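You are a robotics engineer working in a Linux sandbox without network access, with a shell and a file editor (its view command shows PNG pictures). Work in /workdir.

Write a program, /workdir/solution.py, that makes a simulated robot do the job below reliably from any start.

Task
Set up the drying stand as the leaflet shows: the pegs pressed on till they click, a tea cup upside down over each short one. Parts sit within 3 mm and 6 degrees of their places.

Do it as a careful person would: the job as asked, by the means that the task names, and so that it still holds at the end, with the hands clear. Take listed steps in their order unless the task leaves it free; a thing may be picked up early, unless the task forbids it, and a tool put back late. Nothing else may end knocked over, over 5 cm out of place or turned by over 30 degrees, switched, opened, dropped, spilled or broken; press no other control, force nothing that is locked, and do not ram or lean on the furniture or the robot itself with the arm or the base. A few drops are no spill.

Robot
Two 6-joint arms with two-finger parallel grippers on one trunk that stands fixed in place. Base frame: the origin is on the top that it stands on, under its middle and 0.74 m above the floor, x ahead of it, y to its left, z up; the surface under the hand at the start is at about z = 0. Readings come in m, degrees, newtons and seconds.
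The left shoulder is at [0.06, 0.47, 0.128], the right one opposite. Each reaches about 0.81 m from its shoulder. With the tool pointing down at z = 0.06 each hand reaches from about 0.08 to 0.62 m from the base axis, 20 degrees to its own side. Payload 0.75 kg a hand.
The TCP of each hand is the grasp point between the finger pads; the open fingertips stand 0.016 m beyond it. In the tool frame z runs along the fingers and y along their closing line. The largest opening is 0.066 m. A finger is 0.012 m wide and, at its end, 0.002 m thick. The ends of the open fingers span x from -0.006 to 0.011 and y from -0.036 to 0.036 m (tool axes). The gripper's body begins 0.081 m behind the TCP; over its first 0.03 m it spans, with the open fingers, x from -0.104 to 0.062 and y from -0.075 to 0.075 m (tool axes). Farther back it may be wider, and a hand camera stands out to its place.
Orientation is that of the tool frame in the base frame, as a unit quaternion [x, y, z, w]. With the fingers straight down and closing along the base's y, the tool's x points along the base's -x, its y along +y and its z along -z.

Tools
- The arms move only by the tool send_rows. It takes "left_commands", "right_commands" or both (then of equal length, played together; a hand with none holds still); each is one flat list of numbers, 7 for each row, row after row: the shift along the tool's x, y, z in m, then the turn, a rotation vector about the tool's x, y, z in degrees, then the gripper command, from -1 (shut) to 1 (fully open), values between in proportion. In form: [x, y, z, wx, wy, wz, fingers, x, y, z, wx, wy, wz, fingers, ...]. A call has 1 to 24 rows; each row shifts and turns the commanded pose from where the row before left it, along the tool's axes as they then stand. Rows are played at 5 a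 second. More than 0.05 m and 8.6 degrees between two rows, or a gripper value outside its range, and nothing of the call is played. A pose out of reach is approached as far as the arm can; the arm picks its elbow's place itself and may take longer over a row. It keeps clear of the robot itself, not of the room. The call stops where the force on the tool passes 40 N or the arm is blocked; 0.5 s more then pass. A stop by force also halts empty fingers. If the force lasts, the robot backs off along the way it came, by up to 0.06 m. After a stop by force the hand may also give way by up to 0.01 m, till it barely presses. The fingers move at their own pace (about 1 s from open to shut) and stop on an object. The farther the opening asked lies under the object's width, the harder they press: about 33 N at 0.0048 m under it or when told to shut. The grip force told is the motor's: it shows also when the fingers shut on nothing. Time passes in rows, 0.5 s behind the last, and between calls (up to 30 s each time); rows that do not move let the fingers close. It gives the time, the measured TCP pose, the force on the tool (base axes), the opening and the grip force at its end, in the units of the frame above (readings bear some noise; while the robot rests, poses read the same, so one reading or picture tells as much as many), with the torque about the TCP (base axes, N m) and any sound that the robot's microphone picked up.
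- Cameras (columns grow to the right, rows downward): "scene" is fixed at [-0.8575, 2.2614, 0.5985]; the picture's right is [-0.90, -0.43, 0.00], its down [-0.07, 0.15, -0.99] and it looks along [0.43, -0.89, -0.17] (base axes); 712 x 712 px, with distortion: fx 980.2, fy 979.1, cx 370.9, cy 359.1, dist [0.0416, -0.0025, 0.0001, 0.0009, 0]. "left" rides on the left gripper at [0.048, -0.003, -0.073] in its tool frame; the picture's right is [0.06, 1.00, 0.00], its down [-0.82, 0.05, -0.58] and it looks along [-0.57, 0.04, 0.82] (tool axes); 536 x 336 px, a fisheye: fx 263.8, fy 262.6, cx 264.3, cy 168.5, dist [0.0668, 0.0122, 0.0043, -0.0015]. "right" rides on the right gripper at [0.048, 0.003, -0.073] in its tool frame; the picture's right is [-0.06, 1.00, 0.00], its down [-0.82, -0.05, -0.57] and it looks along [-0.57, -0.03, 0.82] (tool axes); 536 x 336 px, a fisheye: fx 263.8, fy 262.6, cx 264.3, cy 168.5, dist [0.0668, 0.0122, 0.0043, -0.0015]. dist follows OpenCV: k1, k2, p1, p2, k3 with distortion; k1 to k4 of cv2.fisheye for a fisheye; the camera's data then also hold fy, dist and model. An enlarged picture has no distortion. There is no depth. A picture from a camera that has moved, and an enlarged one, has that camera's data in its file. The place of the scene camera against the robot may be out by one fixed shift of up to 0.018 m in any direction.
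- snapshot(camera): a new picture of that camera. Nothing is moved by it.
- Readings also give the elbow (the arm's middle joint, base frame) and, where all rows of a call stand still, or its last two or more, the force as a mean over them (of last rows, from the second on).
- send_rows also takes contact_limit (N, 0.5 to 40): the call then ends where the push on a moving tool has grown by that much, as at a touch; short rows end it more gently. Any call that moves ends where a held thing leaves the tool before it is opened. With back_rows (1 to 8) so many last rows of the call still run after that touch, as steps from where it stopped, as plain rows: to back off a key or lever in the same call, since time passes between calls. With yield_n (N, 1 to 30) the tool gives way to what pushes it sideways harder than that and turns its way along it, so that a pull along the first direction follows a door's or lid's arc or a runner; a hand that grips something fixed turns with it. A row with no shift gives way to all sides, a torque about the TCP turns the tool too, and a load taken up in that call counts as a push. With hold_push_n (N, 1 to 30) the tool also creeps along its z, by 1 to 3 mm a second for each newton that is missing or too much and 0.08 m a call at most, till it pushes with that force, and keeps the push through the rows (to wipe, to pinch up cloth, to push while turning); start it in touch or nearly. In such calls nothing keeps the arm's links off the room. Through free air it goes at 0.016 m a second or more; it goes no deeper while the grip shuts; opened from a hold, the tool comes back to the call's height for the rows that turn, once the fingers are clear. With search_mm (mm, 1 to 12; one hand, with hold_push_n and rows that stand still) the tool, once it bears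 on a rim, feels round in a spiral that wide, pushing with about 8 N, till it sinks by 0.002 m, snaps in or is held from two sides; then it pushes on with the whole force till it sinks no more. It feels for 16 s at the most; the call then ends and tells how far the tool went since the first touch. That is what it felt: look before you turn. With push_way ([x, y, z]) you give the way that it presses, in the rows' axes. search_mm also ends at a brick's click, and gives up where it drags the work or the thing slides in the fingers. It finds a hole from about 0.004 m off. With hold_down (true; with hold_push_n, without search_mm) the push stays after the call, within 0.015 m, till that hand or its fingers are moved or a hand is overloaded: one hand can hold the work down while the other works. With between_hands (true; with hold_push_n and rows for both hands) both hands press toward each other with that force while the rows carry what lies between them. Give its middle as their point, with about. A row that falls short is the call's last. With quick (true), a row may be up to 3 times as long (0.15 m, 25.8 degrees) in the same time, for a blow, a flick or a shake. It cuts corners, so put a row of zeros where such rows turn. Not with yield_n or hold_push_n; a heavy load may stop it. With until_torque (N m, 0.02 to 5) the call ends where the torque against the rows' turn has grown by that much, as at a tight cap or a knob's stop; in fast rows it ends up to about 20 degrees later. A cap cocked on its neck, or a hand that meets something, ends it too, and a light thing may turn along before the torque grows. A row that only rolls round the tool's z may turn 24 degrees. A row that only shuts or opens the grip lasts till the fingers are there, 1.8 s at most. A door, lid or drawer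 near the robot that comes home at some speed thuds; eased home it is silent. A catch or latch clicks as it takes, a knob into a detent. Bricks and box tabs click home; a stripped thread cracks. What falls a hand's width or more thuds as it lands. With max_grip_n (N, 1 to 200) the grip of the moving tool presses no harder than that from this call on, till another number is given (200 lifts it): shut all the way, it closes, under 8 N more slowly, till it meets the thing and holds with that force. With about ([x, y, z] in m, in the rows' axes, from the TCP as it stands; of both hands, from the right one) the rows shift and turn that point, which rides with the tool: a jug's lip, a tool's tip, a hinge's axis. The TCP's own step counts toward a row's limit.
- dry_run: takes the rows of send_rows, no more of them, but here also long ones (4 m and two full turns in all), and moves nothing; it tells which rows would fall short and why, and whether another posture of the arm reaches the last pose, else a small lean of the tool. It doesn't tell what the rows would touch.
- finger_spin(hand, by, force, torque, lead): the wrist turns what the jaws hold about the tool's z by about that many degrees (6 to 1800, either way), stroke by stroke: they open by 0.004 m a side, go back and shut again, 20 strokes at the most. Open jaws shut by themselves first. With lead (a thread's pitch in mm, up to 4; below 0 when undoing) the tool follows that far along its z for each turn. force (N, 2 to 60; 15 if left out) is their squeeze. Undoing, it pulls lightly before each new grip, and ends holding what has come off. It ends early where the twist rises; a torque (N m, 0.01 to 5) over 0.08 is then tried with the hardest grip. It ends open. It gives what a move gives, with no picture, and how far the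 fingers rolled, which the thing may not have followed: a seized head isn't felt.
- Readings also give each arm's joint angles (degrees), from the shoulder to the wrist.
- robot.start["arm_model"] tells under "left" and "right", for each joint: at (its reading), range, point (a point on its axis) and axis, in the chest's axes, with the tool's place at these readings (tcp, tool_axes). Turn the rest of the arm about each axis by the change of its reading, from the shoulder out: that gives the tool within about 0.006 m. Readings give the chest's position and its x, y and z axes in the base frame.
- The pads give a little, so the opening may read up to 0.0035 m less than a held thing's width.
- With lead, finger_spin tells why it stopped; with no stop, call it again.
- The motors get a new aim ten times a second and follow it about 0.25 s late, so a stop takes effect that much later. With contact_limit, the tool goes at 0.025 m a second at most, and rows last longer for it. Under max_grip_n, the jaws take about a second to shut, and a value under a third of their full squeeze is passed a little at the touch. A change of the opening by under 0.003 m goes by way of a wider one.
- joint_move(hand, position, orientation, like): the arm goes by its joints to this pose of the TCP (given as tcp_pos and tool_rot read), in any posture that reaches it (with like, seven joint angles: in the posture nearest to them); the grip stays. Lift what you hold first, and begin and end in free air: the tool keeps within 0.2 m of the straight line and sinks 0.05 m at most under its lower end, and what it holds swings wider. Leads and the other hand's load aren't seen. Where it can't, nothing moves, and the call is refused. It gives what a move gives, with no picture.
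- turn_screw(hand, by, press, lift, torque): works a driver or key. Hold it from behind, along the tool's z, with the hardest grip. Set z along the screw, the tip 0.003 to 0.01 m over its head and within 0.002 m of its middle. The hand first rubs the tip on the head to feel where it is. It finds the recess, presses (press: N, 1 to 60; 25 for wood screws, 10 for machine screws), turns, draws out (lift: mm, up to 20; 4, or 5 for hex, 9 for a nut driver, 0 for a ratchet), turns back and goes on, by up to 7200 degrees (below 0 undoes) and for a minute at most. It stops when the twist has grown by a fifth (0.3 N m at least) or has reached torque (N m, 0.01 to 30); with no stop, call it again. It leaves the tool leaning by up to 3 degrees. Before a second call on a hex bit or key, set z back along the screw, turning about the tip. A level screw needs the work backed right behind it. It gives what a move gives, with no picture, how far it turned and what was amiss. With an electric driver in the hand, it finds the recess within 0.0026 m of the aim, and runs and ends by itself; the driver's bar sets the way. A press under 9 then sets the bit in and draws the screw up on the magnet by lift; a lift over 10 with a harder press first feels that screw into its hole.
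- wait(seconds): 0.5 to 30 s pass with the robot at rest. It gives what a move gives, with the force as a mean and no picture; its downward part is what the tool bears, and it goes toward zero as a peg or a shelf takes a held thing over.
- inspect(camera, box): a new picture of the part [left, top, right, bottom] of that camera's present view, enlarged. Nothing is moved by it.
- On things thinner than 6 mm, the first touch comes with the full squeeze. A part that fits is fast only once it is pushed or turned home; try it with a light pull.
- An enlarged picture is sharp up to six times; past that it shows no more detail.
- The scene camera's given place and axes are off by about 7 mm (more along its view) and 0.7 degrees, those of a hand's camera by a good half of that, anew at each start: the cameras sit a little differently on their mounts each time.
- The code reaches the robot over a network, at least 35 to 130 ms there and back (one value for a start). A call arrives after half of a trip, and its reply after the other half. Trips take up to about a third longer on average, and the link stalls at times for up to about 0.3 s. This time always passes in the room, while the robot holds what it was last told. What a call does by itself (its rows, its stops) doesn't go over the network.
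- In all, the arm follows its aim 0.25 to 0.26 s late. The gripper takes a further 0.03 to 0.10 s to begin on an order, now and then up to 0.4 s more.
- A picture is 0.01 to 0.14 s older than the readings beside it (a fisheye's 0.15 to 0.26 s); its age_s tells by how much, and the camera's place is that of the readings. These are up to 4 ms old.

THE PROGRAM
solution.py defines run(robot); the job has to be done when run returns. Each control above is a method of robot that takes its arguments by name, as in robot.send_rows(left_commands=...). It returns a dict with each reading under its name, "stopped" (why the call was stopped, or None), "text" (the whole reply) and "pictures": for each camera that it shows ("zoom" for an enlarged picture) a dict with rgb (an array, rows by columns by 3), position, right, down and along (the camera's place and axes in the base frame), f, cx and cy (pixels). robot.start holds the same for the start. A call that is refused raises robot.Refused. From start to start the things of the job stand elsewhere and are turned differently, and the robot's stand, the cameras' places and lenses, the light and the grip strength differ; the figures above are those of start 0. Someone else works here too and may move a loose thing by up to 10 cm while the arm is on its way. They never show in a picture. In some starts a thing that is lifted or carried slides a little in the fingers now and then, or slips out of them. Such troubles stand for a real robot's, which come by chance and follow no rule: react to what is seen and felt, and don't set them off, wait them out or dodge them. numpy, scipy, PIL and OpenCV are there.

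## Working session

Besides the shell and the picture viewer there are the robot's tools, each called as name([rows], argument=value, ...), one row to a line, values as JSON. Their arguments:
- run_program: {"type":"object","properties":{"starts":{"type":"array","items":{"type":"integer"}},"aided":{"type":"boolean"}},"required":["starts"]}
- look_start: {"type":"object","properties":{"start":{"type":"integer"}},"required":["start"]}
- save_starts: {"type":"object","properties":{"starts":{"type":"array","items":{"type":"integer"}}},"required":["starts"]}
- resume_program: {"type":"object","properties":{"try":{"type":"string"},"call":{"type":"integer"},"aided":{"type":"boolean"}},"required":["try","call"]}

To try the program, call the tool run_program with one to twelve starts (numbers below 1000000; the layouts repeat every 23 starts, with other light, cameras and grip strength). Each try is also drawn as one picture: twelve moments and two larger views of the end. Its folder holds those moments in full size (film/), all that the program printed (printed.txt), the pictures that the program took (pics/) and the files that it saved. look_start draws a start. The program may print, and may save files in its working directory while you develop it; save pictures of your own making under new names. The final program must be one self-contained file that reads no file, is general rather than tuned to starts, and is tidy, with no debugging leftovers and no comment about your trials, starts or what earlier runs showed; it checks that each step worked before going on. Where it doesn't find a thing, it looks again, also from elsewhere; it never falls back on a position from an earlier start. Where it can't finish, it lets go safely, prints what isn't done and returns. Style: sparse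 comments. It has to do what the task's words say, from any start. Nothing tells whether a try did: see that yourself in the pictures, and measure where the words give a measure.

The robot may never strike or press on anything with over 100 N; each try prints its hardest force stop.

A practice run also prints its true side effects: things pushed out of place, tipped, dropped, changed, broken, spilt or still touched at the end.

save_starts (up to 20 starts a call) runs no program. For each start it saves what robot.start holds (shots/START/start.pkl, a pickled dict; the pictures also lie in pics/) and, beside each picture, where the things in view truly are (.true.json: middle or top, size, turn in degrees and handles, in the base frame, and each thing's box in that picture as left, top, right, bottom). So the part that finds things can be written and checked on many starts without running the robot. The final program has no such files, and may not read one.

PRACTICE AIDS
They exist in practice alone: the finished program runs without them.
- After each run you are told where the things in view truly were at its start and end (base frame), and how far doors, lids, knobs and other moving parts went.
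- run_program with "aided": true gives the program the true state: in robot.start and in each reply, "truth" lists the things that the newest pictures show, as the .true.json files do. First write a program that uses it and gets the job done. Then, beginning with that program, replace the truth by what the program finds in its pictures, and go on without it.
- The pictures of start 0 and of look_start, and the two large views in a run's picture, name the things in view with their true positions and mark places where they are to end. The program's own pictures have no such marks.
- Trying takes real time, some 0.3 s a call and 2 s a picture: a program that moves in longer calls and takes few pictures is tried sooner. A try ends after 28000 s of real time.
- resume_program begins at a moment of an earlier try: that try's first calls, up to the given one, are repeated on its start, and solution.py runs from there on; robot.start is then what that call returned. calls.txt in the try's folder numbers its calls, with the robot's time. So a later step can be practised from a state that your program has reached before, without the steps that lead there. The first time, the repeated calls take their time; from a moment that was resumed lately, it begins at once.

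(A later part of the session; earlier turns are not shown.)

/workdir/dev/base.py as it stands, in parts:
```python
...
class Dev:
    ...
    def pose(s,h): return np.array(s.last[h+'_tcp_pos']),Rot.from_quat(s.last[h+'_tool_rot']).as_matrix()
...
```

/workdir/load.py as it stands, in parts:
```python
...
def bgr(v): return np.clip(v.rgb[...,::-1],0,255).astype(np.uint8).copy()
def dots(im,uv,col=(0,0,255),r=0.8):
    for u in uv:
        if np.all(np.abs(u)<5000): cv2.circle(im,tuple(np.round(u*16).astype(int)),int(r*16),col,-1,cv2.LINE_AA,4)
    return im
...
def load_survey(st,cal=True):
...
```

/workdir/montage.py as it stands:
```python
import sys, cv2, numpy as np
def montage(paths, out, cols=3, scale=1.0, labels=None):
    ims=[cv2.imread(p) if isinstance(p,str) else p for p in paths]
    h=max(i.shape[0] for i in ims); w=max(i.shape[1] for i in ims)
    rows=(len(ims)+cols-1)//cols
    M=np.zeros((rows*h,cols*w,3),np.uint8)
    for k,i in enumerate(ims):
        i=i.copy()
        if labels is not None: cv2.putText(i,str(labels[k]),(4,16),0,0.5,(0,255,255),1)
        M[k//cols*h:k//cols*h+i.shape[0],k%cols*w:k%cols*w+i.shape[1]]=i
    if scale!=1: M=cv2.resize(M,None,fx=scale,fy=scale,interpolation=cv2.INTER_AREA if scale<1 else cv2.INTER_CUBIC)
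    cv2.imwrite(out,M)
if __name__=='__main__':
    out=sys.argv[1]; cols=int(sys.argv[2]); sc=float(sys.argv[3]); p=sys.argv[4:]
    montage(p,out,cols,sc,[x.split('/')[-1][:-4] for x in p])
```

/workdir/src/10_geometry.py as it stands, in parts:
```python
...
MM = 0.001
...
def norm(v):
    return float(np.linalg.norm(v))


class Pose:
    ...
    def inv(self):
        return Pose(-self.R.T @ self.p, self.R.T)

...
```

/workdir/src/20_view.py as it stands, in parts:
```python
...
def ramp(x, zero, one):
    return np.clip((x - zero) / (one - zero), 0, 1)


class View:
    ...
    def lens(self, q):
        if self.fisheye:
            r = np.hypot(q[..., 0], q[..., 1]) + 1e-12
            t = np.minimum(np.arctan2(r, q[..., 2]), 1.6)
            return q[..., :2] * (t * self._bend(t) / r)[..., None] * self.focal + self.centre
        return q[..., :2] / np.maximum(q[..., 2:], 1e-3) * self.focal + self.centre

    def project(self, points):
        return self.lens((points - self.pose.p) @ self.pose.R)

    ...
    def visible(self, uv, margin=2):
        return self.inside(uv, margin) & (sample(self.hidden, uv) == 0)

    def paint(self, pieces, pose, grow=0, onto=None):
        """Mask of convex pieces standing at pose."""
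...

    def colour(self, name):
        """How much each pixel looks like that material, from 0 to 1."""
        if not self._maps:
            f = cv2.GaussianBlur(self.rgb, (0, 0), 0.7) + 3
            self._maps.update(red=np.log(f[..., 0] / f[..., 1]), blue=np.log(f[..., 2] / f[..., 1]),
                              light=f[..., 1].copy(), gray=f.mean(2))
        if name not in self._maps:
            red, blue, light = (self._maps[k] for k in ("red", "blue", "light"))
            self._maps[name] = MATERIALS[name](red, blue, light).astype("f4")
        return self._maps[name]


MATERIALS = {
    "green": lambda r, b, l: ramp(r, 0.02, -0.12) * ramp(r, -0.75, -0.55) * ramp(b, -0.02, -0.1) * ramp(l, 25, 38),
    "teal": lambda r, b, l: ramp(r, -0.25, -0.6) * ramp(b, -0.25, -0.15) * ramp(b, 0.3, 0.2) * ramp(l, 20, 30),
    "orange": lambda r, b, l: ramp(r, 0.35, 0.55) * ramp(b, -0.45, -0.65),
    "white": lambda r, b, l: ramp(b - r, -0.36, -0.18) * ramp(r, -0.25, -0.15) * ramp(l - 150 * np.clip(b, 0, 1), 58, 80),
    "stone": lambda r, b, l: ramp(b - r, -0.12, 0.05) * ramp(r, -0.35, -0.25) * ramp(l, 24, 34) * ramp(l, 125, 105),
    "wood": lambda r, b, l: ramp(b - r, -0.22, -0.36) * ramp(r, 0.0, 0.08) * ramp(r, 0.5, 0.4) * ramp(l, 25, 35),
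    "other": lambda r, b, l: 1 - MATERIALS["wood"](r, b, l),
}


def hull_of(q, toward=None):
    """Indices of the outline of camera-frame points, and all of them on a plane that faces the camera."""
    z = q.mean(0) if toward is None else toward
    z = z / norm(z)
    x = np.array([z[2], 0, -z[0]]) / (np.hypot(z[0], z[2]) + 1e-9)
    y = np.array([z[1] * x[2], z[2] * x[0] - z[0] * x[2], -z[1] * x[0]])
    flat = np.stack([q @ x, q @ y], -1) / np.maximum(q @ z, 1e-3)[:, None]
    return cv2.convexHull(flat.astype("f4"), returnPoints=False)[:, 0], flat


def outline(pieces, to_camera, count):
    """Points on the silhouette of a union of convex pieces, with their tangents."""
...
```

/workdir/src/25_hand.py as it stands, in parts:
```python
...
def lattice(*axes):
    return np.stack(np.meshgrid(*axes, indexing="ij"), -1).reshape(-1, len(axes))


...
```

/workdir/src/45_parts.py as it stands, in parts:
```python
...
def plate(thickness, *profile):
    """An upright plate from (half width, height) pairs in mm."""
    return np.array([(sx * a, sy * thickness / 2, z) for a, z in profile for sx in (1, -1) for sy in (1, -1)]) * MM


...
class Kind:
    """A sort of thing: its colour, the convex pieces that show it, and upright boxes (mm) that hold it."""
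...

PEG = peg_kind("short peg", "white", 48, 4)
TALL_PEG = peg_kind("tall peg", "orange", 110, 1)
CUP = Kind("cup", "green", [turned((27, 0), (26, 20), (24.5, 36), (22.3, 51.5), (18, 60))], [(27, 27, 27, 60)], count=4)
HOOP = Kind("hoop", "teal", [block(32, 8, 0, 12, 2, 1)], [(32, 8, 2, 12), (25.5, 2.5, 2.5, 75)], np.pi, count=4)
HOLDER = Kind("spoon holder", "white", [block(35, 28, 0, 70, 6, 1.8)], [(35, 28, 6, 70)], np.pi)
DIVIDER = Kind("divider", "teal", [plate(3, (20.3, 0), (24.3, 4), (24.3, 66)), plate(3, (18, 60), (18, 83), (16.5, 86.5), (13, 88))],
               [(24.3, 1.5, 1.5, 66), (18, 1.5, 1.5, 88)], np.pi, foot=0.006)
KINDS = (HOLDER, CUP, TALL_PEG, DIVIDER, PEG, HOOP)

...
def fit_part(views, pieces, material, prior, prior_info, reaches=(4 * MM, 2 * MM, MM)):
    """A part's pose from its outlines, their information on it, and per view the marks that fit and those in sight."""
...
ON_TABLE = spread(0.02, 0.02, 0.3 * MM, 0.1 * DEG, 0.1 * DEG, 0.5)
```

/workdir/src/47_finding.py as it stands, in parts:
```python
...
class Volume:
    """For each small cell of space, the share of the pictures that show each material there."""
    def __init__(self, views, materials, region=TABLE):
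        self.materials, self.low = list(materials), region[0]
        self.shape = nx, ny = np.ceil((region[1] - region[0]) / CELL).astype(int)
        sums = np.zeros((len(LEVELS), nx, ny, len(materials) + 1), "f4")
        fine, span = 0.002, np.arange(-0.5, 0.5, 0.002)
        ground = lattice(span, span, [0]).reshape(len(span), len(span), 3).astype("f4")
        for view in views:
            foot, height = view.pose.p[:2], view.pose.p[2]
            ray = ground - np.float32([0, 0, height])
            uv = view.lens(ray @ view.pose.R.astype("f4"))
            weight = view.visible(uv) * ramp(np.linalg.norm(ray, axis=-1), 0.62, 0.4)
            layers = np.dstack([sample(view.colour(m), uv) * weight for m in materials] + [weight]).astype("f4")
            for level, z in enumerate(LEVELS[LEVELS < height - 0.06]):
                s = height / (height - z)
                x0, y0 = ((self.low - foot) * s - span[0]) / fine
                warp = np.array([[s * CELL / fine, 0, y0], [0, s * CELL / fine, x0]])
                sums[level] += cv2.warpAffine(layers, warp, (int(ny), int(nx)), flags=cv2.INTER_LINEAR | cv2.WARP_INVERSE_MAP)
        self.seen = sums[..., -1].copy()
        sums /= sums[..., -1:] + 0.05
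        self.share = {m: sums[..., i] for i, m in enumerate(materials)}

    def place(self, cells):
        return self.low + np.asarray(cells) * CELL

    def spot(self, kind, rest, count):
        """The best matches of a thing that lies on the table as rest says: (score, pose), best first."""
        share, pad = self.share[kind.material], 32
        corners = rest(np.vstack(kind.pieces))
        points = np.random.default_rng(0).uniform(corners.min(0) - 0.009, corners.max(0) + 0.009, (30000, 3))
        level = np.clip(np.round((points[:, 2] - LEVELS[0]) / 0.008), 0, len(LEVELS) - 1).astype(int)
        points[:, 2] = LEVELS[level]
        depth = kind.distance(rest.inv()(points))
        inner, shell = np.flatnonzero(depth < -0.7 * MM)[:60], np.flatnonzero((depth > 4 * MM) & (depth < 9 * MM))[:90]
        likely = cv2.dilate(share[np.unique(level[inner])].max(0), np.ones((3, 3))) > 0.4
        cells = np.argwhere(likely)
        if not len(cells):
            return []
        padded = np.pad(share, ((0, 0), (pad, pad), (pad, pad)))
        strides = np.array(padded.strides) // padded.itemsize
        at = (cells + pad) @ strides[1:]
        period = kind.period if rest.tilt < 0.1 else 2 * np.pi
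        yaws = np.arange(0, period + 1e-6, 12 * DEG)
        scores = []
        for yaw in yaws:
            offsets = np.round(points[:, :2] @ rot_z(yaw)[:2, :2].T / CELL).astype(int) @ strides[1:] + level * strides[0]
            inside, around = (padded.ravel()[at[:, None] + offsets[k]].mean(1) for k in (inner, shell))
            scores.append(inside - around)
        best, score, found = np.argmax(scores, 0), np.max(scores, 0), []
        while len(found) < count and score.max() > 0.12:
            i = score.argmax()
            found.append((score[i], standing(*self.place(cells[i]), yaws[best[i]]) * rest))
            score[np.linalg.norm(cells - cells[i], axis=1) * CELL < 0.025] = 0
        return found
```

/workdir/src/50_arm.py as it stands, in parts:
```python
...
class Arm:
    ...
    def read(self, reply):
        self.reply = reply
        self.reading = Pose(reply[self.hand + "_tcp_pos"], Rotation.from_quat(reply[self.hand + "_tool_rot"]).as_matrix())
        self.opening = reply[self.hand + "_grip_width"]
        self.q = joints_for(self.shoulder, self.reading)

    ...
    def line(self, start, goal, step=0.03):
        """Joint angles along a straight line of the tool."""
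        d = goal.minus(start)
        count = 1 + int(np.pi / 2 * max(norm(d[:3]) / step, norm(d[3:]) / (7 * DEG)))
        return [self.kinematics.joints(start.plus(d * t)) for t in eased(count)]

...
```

View /workdir/tmp/a.png

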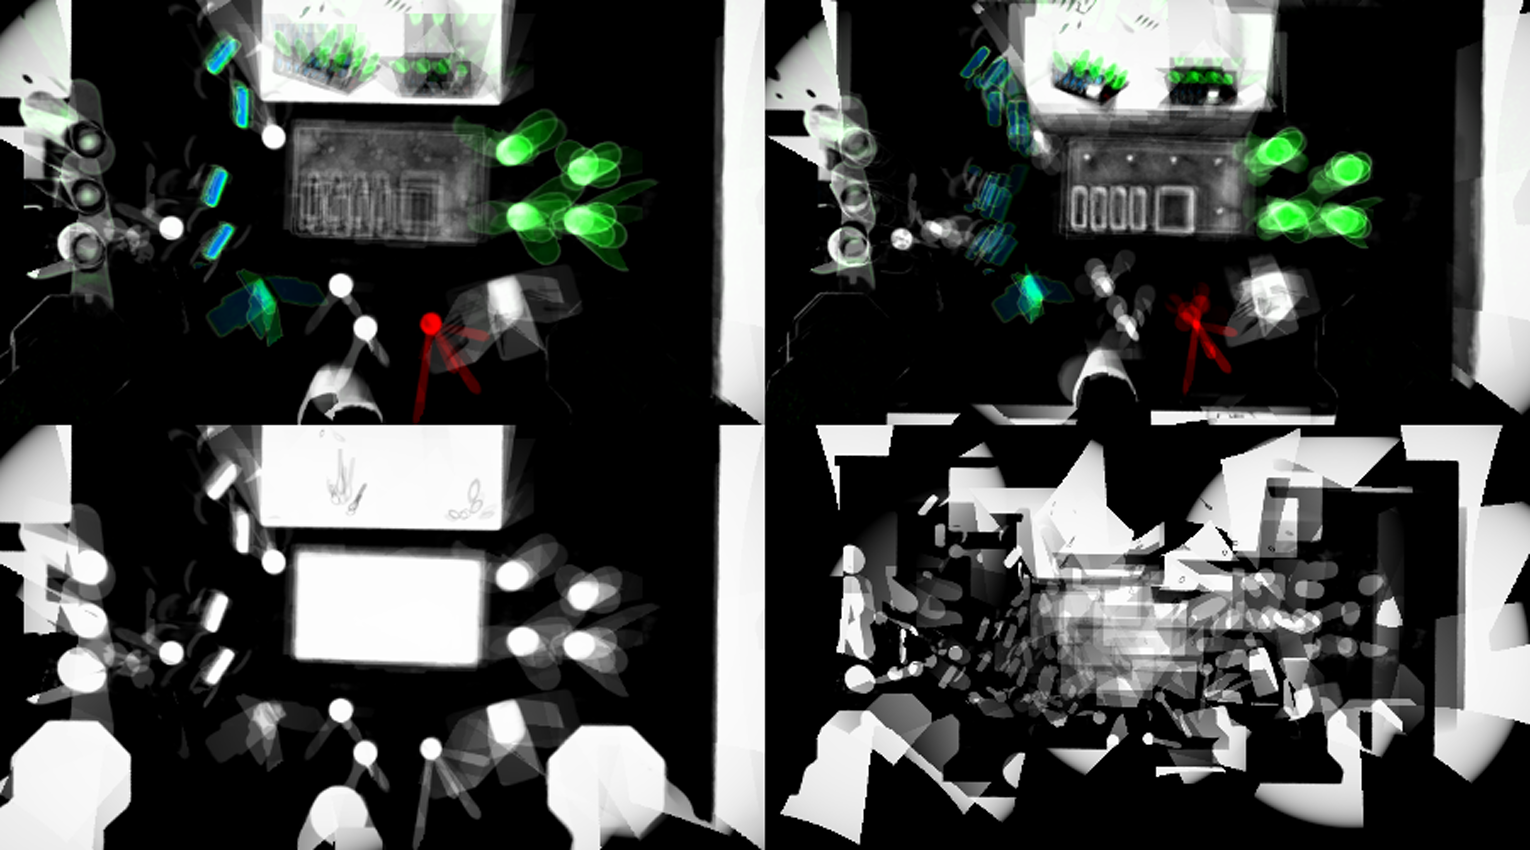

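```bash
cd /workdir; cat plot.py; python - <<'E'
s=open('src/47_finding.py').read()
s=s.replace("sums /= sums[..., -1:] + 0.05","sums /= sums[..., -1:] + 0.2")
s=s.replace("def spot(self, kind, rest, count):","def spot(self, kind, rest, count, where):")
s=s.replace("cells = np.argwhere(likely)","cells = np.argwhere(likely)\n        cells = cells[where(self.place(cells))]")
open('src/47_finding.py','w').write(s)
E
cat > t21.py <<'E'
exec(open('load.py').read())
cv2.setNumThreads(1)
for st in map(int,sys.argv[1:]):
    arms,K,views,gains,slab,L=load_survey(st); t=time.process_time()
    V=Volume(views,('white','green','teal','orange','other')); found=[]; o=''
    def where(p):
        s=slab.inv()(np.c_[p,0*p[:,0]])
        return (p[:,1]<0.4)&(p[:,1]>-0.68)&(p[:,0]<0.64)&(p[:,0]>0.02)&((np.abs(s[:,0])>0.09)|(np.abs(s[:,1])>0.16))&(np.hypot(*p.T)>0.07)
    for kind in KINDS:
        F=V.spot(kind,Pose((0,0,kind.foot)),kind.count+3,where); R=[]
        for sc,p in F:
            near=[v for v in views if norm(v.pose.p-p.p)<0.5 and v.visible(v.project(p(np.array([[0,0,0.01]]))))[0]]
            q,info,tally=fit_part(near,kind.pieces,kind.material,p,ON_TABLE)
            R.append((tally[:,0].sum()/(100+tally[:,1].sum()),sc,q))
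        R.sort(key=lambda r:-r[0]-r[1]); found+=[(kind.name,r[2].p,r[2].R) for r in R[:kind.count]]
        o+=' %s %.2f/%.2f>%.2f/%.2f'%(kind.name[:5],*R[kind.count-1][:2],*(R[kind.count][:2] if len(R)>kind.count else (0,0)))
    print(st,'%.0fs'%(time.process_time()-t),o,flush=True); pickle.dump(found,open(f'tmp/found{st}.pkl','wb'))
E
export OMP_NUM_THREADS=1 OPENBLAS_NUM_THREADS=1; python t21.py $(seq 0 2 22) > tmp/o1 2>&1 & python t21.py $(seq 1 2 22) > tmp/o2 2>&1; wait; sort -n tmp/o1 tmp/o2
```

```text
import cv2, numpy as np
def scatter(x,y,title='',w=300,h=220,col=None,line=False):
    im=np.full((h,w,3),255,np.uint8); x=np.asarray(x,float); y=np.asarray(y,float)
    x0,x1,y0,y1=x.min(),x.max()+1e-9,y.min(),y.max()+1e-9
    px=lambda a,b:(int(40+(a-x0)/(x1-x0)*(w-50)),int(h-20-(b-y0)/(y1-y0)*(h-40)))
    if x0<0<x1: cv2.line(im,px(0,y0),px(0,y1),(200,200,200))
    if y0<0<y1: cv2.line(im,px(x0,0),px(x1,0),(200,200,200))
    for i,(a,b) in enumerate(zip(x,y)):
        cv2.circle(im,px(a,b),2,(200,0,0) if col is None else [(200,0,0),(0,0,200),(0,150,0),(0,150,200)][int(col[i])],-1)
        if line and i: cv2.line(im,px(x[i-1],y[i-1]),px(a,b),(180,180,180))
    for t,p in ((title,(60,12)),(f'{y1:.2f}',(0,24)),(f'{y0:.2f}',(0,h-20)),(f'{x0:.2f}',(30,h-5)),(f'{x1:.2f}',(w-45,h-5))): cv2.putText(im,t,p,0,0.38,(0,0,0),1)
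    return im
def grid(rows,out): cv2.imwrite(out,np.vstack([np.hstack(r) for r in rows]))
0 15s  spoon 0.28/0.33>0.12/0.32 cup 0.65/0.55>0.13/0.27 tall  0.82/0.60>0.00/0.00 divid 0.54/0.31>0.19/0.21 short 0.83/0.56>0.25/0.35 hoop 0.73/0.54>0.51/0.44
1 15s  spoon 0.19/0.31>0.21/0.29 cup 0.69/0.54>0.20/0.29 tall  0.79/0.60>0.10/0.14 divid 0.55/0.29>0.29/0.24 short 0.83/0.60>0.33/0.37 hoop 0.67/0.53>0.42/0.37
2 16s  spoon 0.31/0.33>0.11/0.41 cup 0.70/0.54>0.09/0.29 tall  0.92/0.61>0.00/0.00 divid 0.46/0.25>0.23/0.16 short 0.70/0.49>0.27/0.37 hoop 0.67/0.50>0.37/0.35
3 16s  spoon 0.19/0.36>0.07/0.33 cup 0.68/0.54>0.14/0.31 tall  0.88/0.57>0.00/0.00 divid 0.50/0.30>0.12/0.23 short 0.85/0.60>0.35/0.35 hoop 0.76/0.56>0.38/0.37
4 16s  spoon 0.13/0.35>0.15/0.33 cup 0.62/0.56>0.14/0.30 tall  0.80/0.53>0.00/0.00 divid 0.49/0.25>0.21/0.15 short 0.81/0.59>0.30/0.31 hoop 0.70/0.56>0.39/0.32
5 16s  spoon 0.11/0.32>0.04/0.33 cup 0.64/0.53>0.10/0.31 tall  0.80/0.57>0.14/0.13 divid 0.47/0.27>0.17/0.18 short 0.80/0.56>0.29/0.35 hoop 0.64/0.52>0.32/0.31
6 18s  spoon 0.81/0.35>0.21/0.39 cup 0.66/0.54>0.13/0.25 tall  0.84/0.58>0.56/0.22 divid 0.29/0.23>0.20/0.19 short 0.78/0.49>0.35/0.37 hoop 0.72/0.56>0.36/0.38
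7 19s  spoon 0.09/0.30>0.08/0.29 cup 0.69/0.52>0.13/0.27 tall  0.84/0.57>0.55/0.24 divid 0.43/0.28>0.21/0.22 short 0.85/0.62>0.27/0.38 hoop 0.70/0.53>0.39/0.36
8 13s  spoon 0.22/0.33>0.11/0.38 cup 0.61/0.53>0.13/0.33 tall  0.77/0.62>0.00/0.00 divid 0.20/0.20>0.20/0.17 short 0.75/0.62>0.32/0.36 hoop 0.73/0.50>0.42/0.34
9 14s  spoon 0.38/0.34>0.13/0.36 cup 0.64/0.50>0.09/0.28 tall  0.88/0.60>0.07/0.13 divid 0.50/0.23>0.33/0.20 short 0.82/0.61>0.19/0.41 hoop 0.72/0.49>0.40/0.33
10 15s  spoon 0.16/0.31>0.11/0.32 cup 0.71/0.48>0.18/0.35 tall  0.87/0.64>0.05/0.14 divid 0.56/0.32>0.29/0.21 short 0.84/0.60>0.28/0.38 hoop 0.71/0.56>0.37/0.35
11 16s  spoon 0.23/0.31>0.12/0.38 cup 0.61/0.55>0.12/0.31 tall  0.84/0.53>0.00/0.00 divid 0.53/0.25>0.22/0.18 short 0.82/0.61>0.31/0.40 hoop 0.75/0.52>0.37/0.31
12 14s  spoon 0.12/0.35>0.11/0.31 cup 0.64/0.52>0.15/0.35 tall  0.88/0.62>0.22/0.14 divid 0.40/0.30>0.21/0.25 short 0.74/0.60>0.32/0.38 hoop 0.69/0.48>0.35/0.35
13 14s  spoon 0.14/0.30>0.09/0.34 cup 0.54/0.53>0.16/0.33 tall  0.84/0.62>0.15/0.16 divid 0.40/0.28>0.22/0.25 short 0.81/0.65>0.29/0.35 hoop 0.75/0.56>0.36/0.35
14 15s  spoon 0.14/0.45>0.09/0.32 cup 0.73/0.52>0.12/0.27 tall  0.86/0.61>0.00/0.00 divid 0.48/0.24>0.20/0.22 short 0.84/0.61>0.31/0.32 hoop 0.67/0.57>0.41/0.41
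15 13s  spoon 0.09/0.31>0.06/0.32 cup 0.60/0.55>0.12/0.30 tall  0.90/0.62>0.00/0.00 divid 0.50/0.35>0.16/0.17 short 0.64/0.63>0.27/0.36 hoop 0.70/0.56>0.34/0.32
16 14s  spoon 0.16/0.39>0.10/0.34 cup 0.66/0.54>0.13/0.33 tall  0.82/0.62>0.00/0.00 divid 0.55/0.32>0.24/0.20 short 0.82/0.63>0.20/0.35 hoop 0.70/0.60>0.40/0.32
17 15s  spoon 0.26/0.35>0.07/0.32 cup 0.74/0.53>0.14/0.26 tall  0.89/0.61>0.11/0.20 divid 0.55/0.22>0.26/0.22 short 0.86/0.60>0.32/0.37 hoop 0.73/0.50>0.40/0.35
18 13s  spoon 0.32/0.36>0.08/0.33 cup 0.70/0.53>0.16/0.30 tall  0.89/0.62>0.11/0.16 divid 0.46/0.25>0.27/0.17 short 0.80/0.60>0.34/0.37 hoop 0.68/0.54>0.38/0.37
19 12s  spoon 0.26/0.36>0.12/0.34 cup 0.61/0.49>0.11/0.33 tall  0.89/0.63>0.10/0.15 divid 0.47/0.29>0.25/0.23 short 0.81/0.57>0.33/0.39 hoop 0.58/0.50>0.35/0.37
20 15s  spoon 0.07/0.32>0.06/0.32 cup 0.70/0.46>0.16/0.28 tall  0.78/0.58>0.12/0.15 divid 0.33/0.24>0.17/0.18 short 0.81/0.63>0.19/0.35 hoop 0.76/0.57>0.41/0.32
21 17s  spoon 0.12/0.33>0.13/0.31 cup 0.68/0.50>0.11/0.27 tall  0.83/0.60>0.22/0.19 divid 0.55/0.31>0.29/0.22 short 0.84/0.64>0.24/0.37 hoop 0.65/0.52>0.34/0.37
22 13s  spoon 0.15/0.33>0.07/0.34 cup 0.61/0.56>0.17/0.33 tall  0.89/0.62>0.08/0.15 divid 0.54/0.22>0.25/0.23 short 0.84/0.65>0.28/0.37 hoop 0.79/0.60>0.42/0.41
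```

```bash
cd /workdir; cat >> load.py <<'E'
def load_found(st):
    KN={k.name:k for k in KINDS}
    return [(KN[n],Pose(p,R)) for n,p,R in pickle.load(open(f'/workdir/tmp/found{st}.pkl','rb'))]
def crop(v,im,p,half=0.07,size=200):
    u=v.project(p[None])[0]; r=half*v.focal[0]/norm(v.pose.p-p); s=size/2/r
    return cv2.warpAffine(im,np.array([[s,0,size/2-s*u[0]],[0,s,size/2-s*u[1]]]),(size,size),flags=cv2.INTER_CUBIC)
E
cat > t22.py <<'E'
exec(open('load.py').read())
ims=[]; S={}
for st in (0,4,7,8,13,20):
    arms,K,views,gains,slab,L=load_survey(st)
    for kind,p in load_found(st):
        c=p(np.array([0,0,kind.height/2]))
        near=sorted([v for v in views if v.visible(v.project(c[None]),10)[0]],key=lambda v:norm(v.pose.p-c))[:3]
        if kind is HOLDER or kind is DIVIDER and st in (8,20):
            for v in near:
                im=np.clip(bgr(v)*1.5,0,255).astype(np.uint8); tc=v.pose.inv()*p; dots(im,v.lens(tc(outline(kind.pieces,tc,50)[0])),r=0.5)
                ims+=[crop(v,im,c,size=150),crop(v,np.dstack([(v.colour(kind.material)*255).astype(np.uint8)]*3),c,size=150)]
montage(ims,'tmp/a.png',12)
E
python t22.py
```

```text
(no output)
```

View /workdir/tmp/a.png

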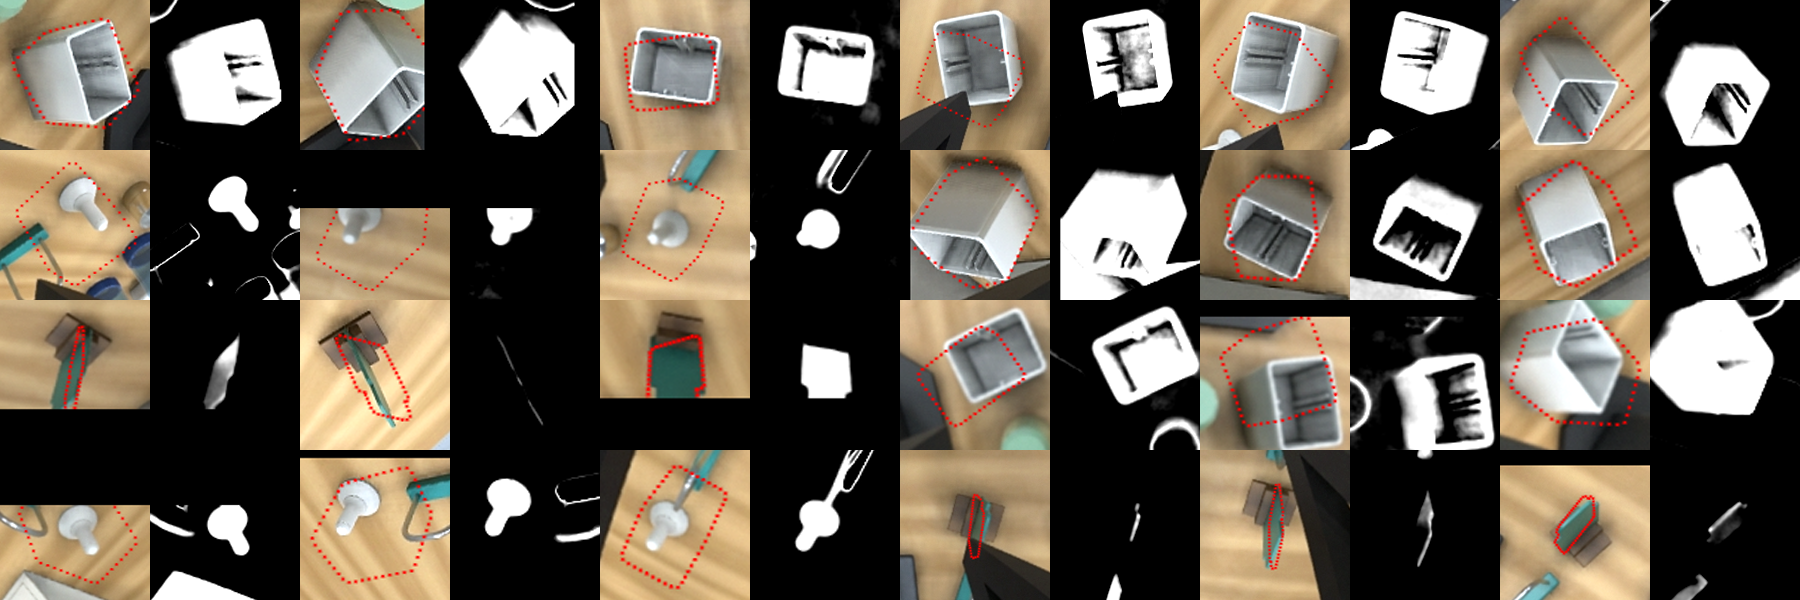

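```bash
cd /workdir; cat > t23.py <<'E'
exec(open('load.py').read())
S={}; rng=np.random.default_rng(0)
def add(n,v,m,k=25):
    m=cv2.erode(m,np.ones((3,3)))&(1-v.hidden) if n!='finger' else m
    i=np.argwhere(m)
    if len(i): i=i[rng.integers(len(i),size=k)]; S.setdefault(n,[]).append(np.stack([v.colour(c)[i[:,0],i[:,1]] for c in ('red','blue','light')],1))
for st in range(23):
    arms,K,views,gains,slab,L=load_survey(st); F=load_found(st)
    for v in views[::2]:
        allm=np.zeros_like(v.hidden)
        for kind,p in F:
            if norm(v.pose.p-p.p)>0.4: continue
            m=v.paint(kind.pieces if kind is not DIVIDER else [plate(3,(20,25),(20,64))],p); allm|=m
            if kind is not HOLDER and not(kind is DIVIDER and st in (6,8,20)): add(kind.name,v,m,10 if kind.count>1 else 40)
        add('slab',v,v.paint([lattice([0.005,0.035],[-0.15,0.15],[0.02])],slab))
        add('wood',v,v.paint([lattice([0.2,0.6],[-0.66,-0.6],[0.]),lattice([-0.115,-0.095],[-0.15,0.15],[0.])+slab.p],Pose())&(1-allm))
pickle.dump(S,open('tmp/colours.pkl','wb'))
cols={'cup':(0,200,0),'short peg':(160,160,160),'tall peg':(0,120,255),'hoop':(200,200,0),'divider':(200,0,200),'slab':(255,0,0),'wood':(30,70,120)}
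A=np.full((700,1500,3),255,np.uint8)
for x in np.arange(-1.5,1.1,0.25): cv2.line(A,(int((x+1.5)*320),0),(int((x+1.5)*320),700),(220,220,220)); cv2.putText(A,'%.2f'%x,(int((x+1.5)*320),690),0,0.4,(0,0,0))
for y in np.arange(-1.25,0.6,0.25): cv2.line(A,(0,int((0.5-y)*400)),(820,int((0.5-y)*400)),(220,220,220)); cv2.putText(A,'%.2f'%y,(0,int((0.5-y)*400)),0,0.4,(0,0,0))
for x in np.arange(-0.8,0.7,0.2): cv2.line(A,(int((x+0.8)*420+850),0),(int((x+0.8)*420+850),700),(220,220,220)); cv2.putText(A,'%.1f'%x,(int((x+0.8)*420+850),690),0,0.4,(0,0,0))
for y in range(0,240,20): cv2.line(A,(850,700-y*3),(1500,700-y*3),(220,220,220)); cv2.putText(A,str(y),(825,700-y*3),0,0.4,(0,0,0))
for n in ('wood','slab','short peg','tall peg','cup','hoop','divider'):
    P=np.vstack(S[n]); P=P[rng.integers(len(P),size=2500)]
    dots(A[:,:820],np.c_[(P[:,0]+1.5)*320,(0.5-P[:,1])*400],cols[n],0.8) if 0 else None
    dots(A,np.c_[(P[:,0]+1.5)*320,(0.5-P[:,1])*400],cols[n],0.8)
    if n in('wood','slab','short peg'): dots(A,np.c_[(P[:,1]-P[:,0]+0.8)*420+850,700-P[:,2]*3],cols[n],0.8)
cv2.imwrite('tmp/a.png',A)
E
python t23.py
```

```text
(no output)
```

View /workdir/tmp/a.png

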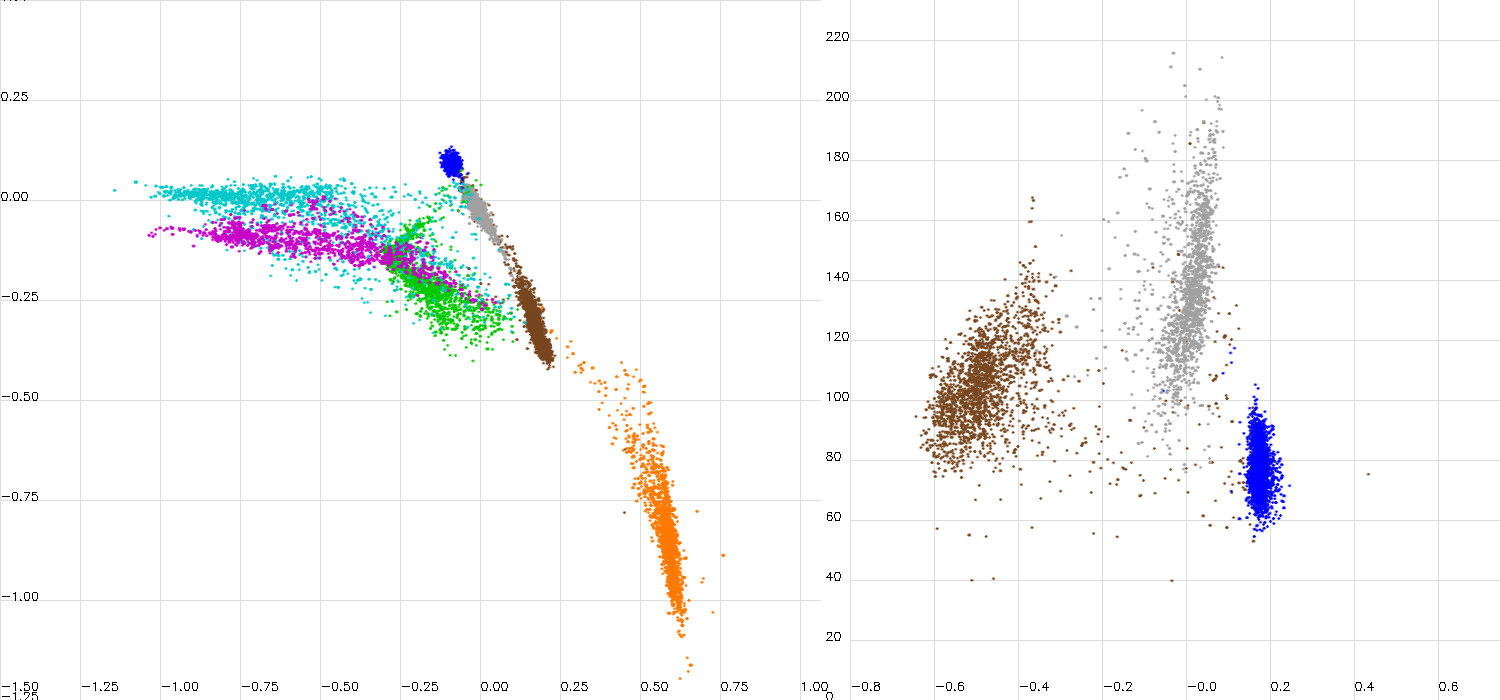

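```bash
cd /workdir; python - <<'E'
s=open('src/20_view.py').read()
a=s.index('    def colour(self'); b=s.index('def hull_of')
s=s[:a]+'''    def colour(self, name):
        """How much each pixel looks like that material, from 0 to 1."""
        if name not in self._maps:
            f = cv2.GaussianBlur(self.rgb, (0, 0), 0.7) + 3
            red, blue = np.log(f[..., 0] / f[..., 1]), np.log(f[..., 2] / f[..., 1])
            self._maps[name] = f.mean(2) if name == "gray" else MATERIALS[name](
                cold=blue - red, green=-red - 0.6 * blue - 0.025, blue=blue, light=f[..., 1])
        return self._maps[name]


MATERIALS = {
    "green": lambda cold, green, blue, light: (
        ramp(green, 0.05, 0.13) * ramp(green, 0.5, 0.4) * ramp(blue, -0.03, -0.09) * ramp(light, 25, 38)),
    "teal": lambda cold, green, blue, light: ramp(green, 0.2, 0.45) * ramp(blue, 0.2, 0.1) * ramp(light, 18, 28),
    "glossy teal": lambda cold, green, blue, light: ramp(green, 0.07, 0.22) * ramp(blue, 0.12, 0.04) * ramp(light, 18, 28),
    "orange": lambda cold, green, blue, light: ramp(cold, -0.75, -1.05) * ramp(light, 12, 20),
    "white": lambda cold, green, blue, light: (
        ramp(cold, -0.3, -0.15) * ramp(green, 0.13, 0.07) * ramp(light, 40, 55)
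        * np.maximum(ramp(cold, 0.14, 0.08), ramp(light, 100, 125))),
    "stone": lambda cold, green, blue, light: (
        ramp(cold, -0.12, 0.05) * ramp(green, 0.25, 0.15) * ramp(light, 24, 34) * ramp(light, 125, 105)),
    "wood": lambda cold, green, blue, light: (
        ramp(cold, -0.2, -0.32) * ramp(green, 0.13, 0.07) * ramp(cold, -1.0, -0.8) * ramp(light, 25, 35)),
    "other": lambda **pixels: 1 - MATERIALS["wood"](**pixels),
}


'''+s[b:]
open('src/20_view.py','w').write(s)
s=open('src/45_parts.py').read().replace('Kind("divider", "teal"','Kind("divider", "glossy teal"')
s=s.replace("KINDS = (HOLDER, CUP, TALL_PEG, DIVIDER, PEG, HOOP)","KINDS = (CUP, TALL_PEG, HOLDER, PEG, HOOP, DIVIDER)")
open('src/45_parts.py','w').write(s)
s=open('src/47_finding.py').read()
s=s.replace("padded = np.pad(share, ((0, 0), (pad, pad), (pad, pad)))","padded = np.pad(share ** 3, ((0, 0), (pad, pad), (pad, pad)))")
s=s.replace("inside - around","inside - 0.7 * around").replace("score.max() > 0.12","score.max() > 0.06").replace("np.ones((3, 3))) > 0.4","np.ones((3, 3))) > 0.5").replace("[:60]","[:90]")
open('src/47_finding.py','w').write(s)
s=open('t21.py').read().replace("'orange','other'","'orange','glossy teal','other'").replace("&(np.hypot(*p.T)>0.07)","&(np.hypot(*p.T)>0.07)&np.all([np.hypot(*(p-f[1][:2]).T)>0.035 for f in found]+[p[:,0]>-1],0)").replace("p,ON_TABLE)","p,ON_TABLE,(7*MM,4*MM,2*MM,MM))")
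open('t21.py','w').write(s)
E
export OMP_NUM_THREADS=1 OPENBLAS_NUM_THREADS=1; python t21.py $(seq 0 2 22) > tmp/o1 2>&1 & python t21.py $(seq 1 2 22) > tmp/o2 2>&1; wait; sort -n tmp/o1 tmp/o2
```

```text
0 18s  cup 0.75/0.57>0.83/0.38 tall  0.82/0.72>0.04/0.09 spoon 0.73/0.55>0.27/0.47 short 0.82/0.63>0.21/0.51 hoop 0.76/0.45>0.40/0.45 divid 0.72/0.65>0.28/0.29
1 19s  cup 0.77/0.72>0.70/0.27 tall  0.80/0.64>0.16/0.10 spoon 0.38/0.47>0.22/0.45 short 0.84/0.76>0.30/0.54 hoop 0.70/0.46>0.52/0.41 divid 0.72/0.61>0.18/0.22
2 20s  cup 0.80/0.67>0.66/0.34 tall  0.92/0.80>0.00/0.00 spoon 0.29/0.56>0.30/0.46 short 0.68/0.51>0.26/0.48 hoop 0.78/0.43>0.44/0.37 divid 0.75/0.59>0.18/0.20
3 18s  cup 0.80/0.63>0.65/0.34 tall  0.87/0.74>0.09/0.08 spoon 0.60/0.49>0.30/0.47 short 0.86/0.78>0.29/0.53 hoop 0.81/0.56>0.46/0.41 divid 0.75/0.67>0.18/0.24
4 19s  cup 0.74/0.73>0.79/0.33 tall  0.81/0.66>0.00/0.00 spoon 0.82/0.59>0.35/0.51 short 0.80/0.74>0.21/0.51 hoop 0.76/0.46>0.44/0.36 divid 0.76/0.60>0.29/0.22
5 17s  cup 0.76/0.57>0.83/0.24 tall  0.81/0.72>0.53/0.09 spoon 0.81/0.52>0.28/0.47 short 0.79/0.65>0.24/0.50 hoop 0.77/0.37>0.42/0.36 divid 0.77/0.69>0.23/0.27
6 19s  cup 0.77/0.72>0.63/0.31 tall  0.84/0.70>0.82/0.09 spoon 0.80/0.61>0.29/0.49 short 0.34/0.50>0.27/0.48 hoop 0.81/0.52>0.43/0.41 divid 0.75/0.55>0.22/0.22
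7 17s  cup 0.81/0.63>0.80/0.29 tall  0.84/0.70>0.80/0.18 spoon 0.75/0.56>0.37/0.47 short 0.85/0.78>0.29/0.52 hoop 0.80/0.38>0.42/0.33 divid 0.74/0.59>0.31/0.34
8 17s  cup 0.79/0.55>0.31/0.33 tall  0.78/0.67>0.21/0.08 spoon 0.30/0.45>0.26/0.46 short 0.76/0.74>0.28/0.50 hoop 0.45/0.44>0.46/0.41 divid 0.66/0.51>0.18/0.20
9 19s  cup 0.76/0.62>0.65/0.33 tall  0.88/0.76>0.06/0.11 spoon 0.85/0.51>0.26/0.47 short 0.82/0.76>0.39/0.51 hoop 0.77/0.49>0.42/0.39 divid 0.77/0.64>0.29/0.23
10 18s  cup 0.82/0.51>0.79/0.30 tall  0.86/0.77>0.05/0.12 spoon 0.16/0.49>0.13/0.42 short 0.84/0.79>0.26/0.47 hoop 0.78/0.50>0.44/0.39 divid 0.75/0.67>0.22/0.27
11 17s  cup 0.79/0.54>0.84/0.32 tall  0.85/0.67>0.00/0.00 spoon 0.23/0.58>0.29/0.48 short 0.83/0.72>0.29/0.51 hoop 0.79/0.43>0.36/0.39 divid 0.76/0.62>0.12/0.28
12 17s  cup 0.79/0.59>0.70/0.32 tall  0.88/0.78>0.40/0.12 spoon 0.58/0.56>0.18/0.44 short 0.69/0.71>0.31/0.51 hoop 0.71/0.41>0.40/0.40 divid 0.72/0.55>0.12/0.24
13 18s  cup 0.66/0.58>0.84/0.30 tall  0.85/0.74>0.19/0.09 spoon 0.68/0.51>0.32/0.48 short 0.81/0.76>0.29/0.50 hoop 0.82/0.50>0.43/0.38 divid 0.71/0.60>0.28/0.34
14 16s  cup 0.78/0.73>0.84/0.30 tall  0.86/0.74>0.16/0.09 spoon 0.22/0.51>0.18/0.49 short 0.84/0.74>0.22/0.51 hoop 0.77/0.55>0.48/0.43 divid 0.76/0.63>0.74/0.29
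15 16s  cup 0.77/0.62>0.64/0.32 tall  0.91/0.80>0.06/0.11 spoon 0.56/0.47>0.32/0.44 short 0.65/0.67>0.30/0.50 hoop 0.78/0.45>0.41/0.40 divid 0.70/0.61>0.11/0.22
16 17s  cup 0.78/0.67>0.63/0.35 tall  0.81/0.70>0.14/0.08 spoon 0.82/0.53>0.18/0.47 short 0.81/0.78>0.23/0.50 hoop 0.81/0.42>0.45/0.31 divid 0.80/0.67>0.64/0.23
17 16s  cup 0.78/0.70>0.78/0.29 tall  0.89/0.76>0.18/0.10 spoon 0.36/0.46>0.29/0.50 short 0.82/0.79>0.30/0.48 hoop 0.79/0.46>0.48/0.40 divid 0.79/0.69>0.25/0.26
18 15s  cup 0.70/0.62>0.81/0.38 tall  0.90/0.77>0.33/0.15 spoon 0.36/0.48>0.30/0.48 short 0.78/0.74>0.29/0.50 hoop 0.77/0.50>0.43/0.45 divid 0.77/0.58>0.23/0.24
19 16s  cup 0.70/0.52>0.82/0.35 tall  0.89/0.76>0.27/0.14 spoon 0.61/0.56>0.31/0.48 short 0.79/0.65>0.31/0.56 hoop 0.70/0.53>0.41/0.43 divid 0.73/0.56>0.16/0.18
20 15s  cup 0.80/0.50>0.59/0.32 tall  0.79/0.62>0.21/0.08 spoon 0.37/0.47>0.33/0.43 short 0.82/0.81>0.24/0.50 hoop 0.85/0.48>0.48/0.37 divid 0.78/0.63>0.26/0.25
21 16s  cup 0.76/0.46>0.79/0.33 tall  0.84/0.69>0.27/0.10 spoon 0.72/0.62>0.32/0.48 short 0.83/0.77>0.20/0.49 hoop 0.72/0.49>0.42/0.41 divid 0.72/0.61>0.18/0.22
22 15s  cup 0.73/0.65>0.81/0.38 tall  0.89/0.81>0.26/0.08 spoon 0.56/0.50>0.38/0.48 short 0.84/0.83>0.28/0.49 hoop 0.84/0.63>0.49/0.40 divid 0.76/0.59>0.25/0.23
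```

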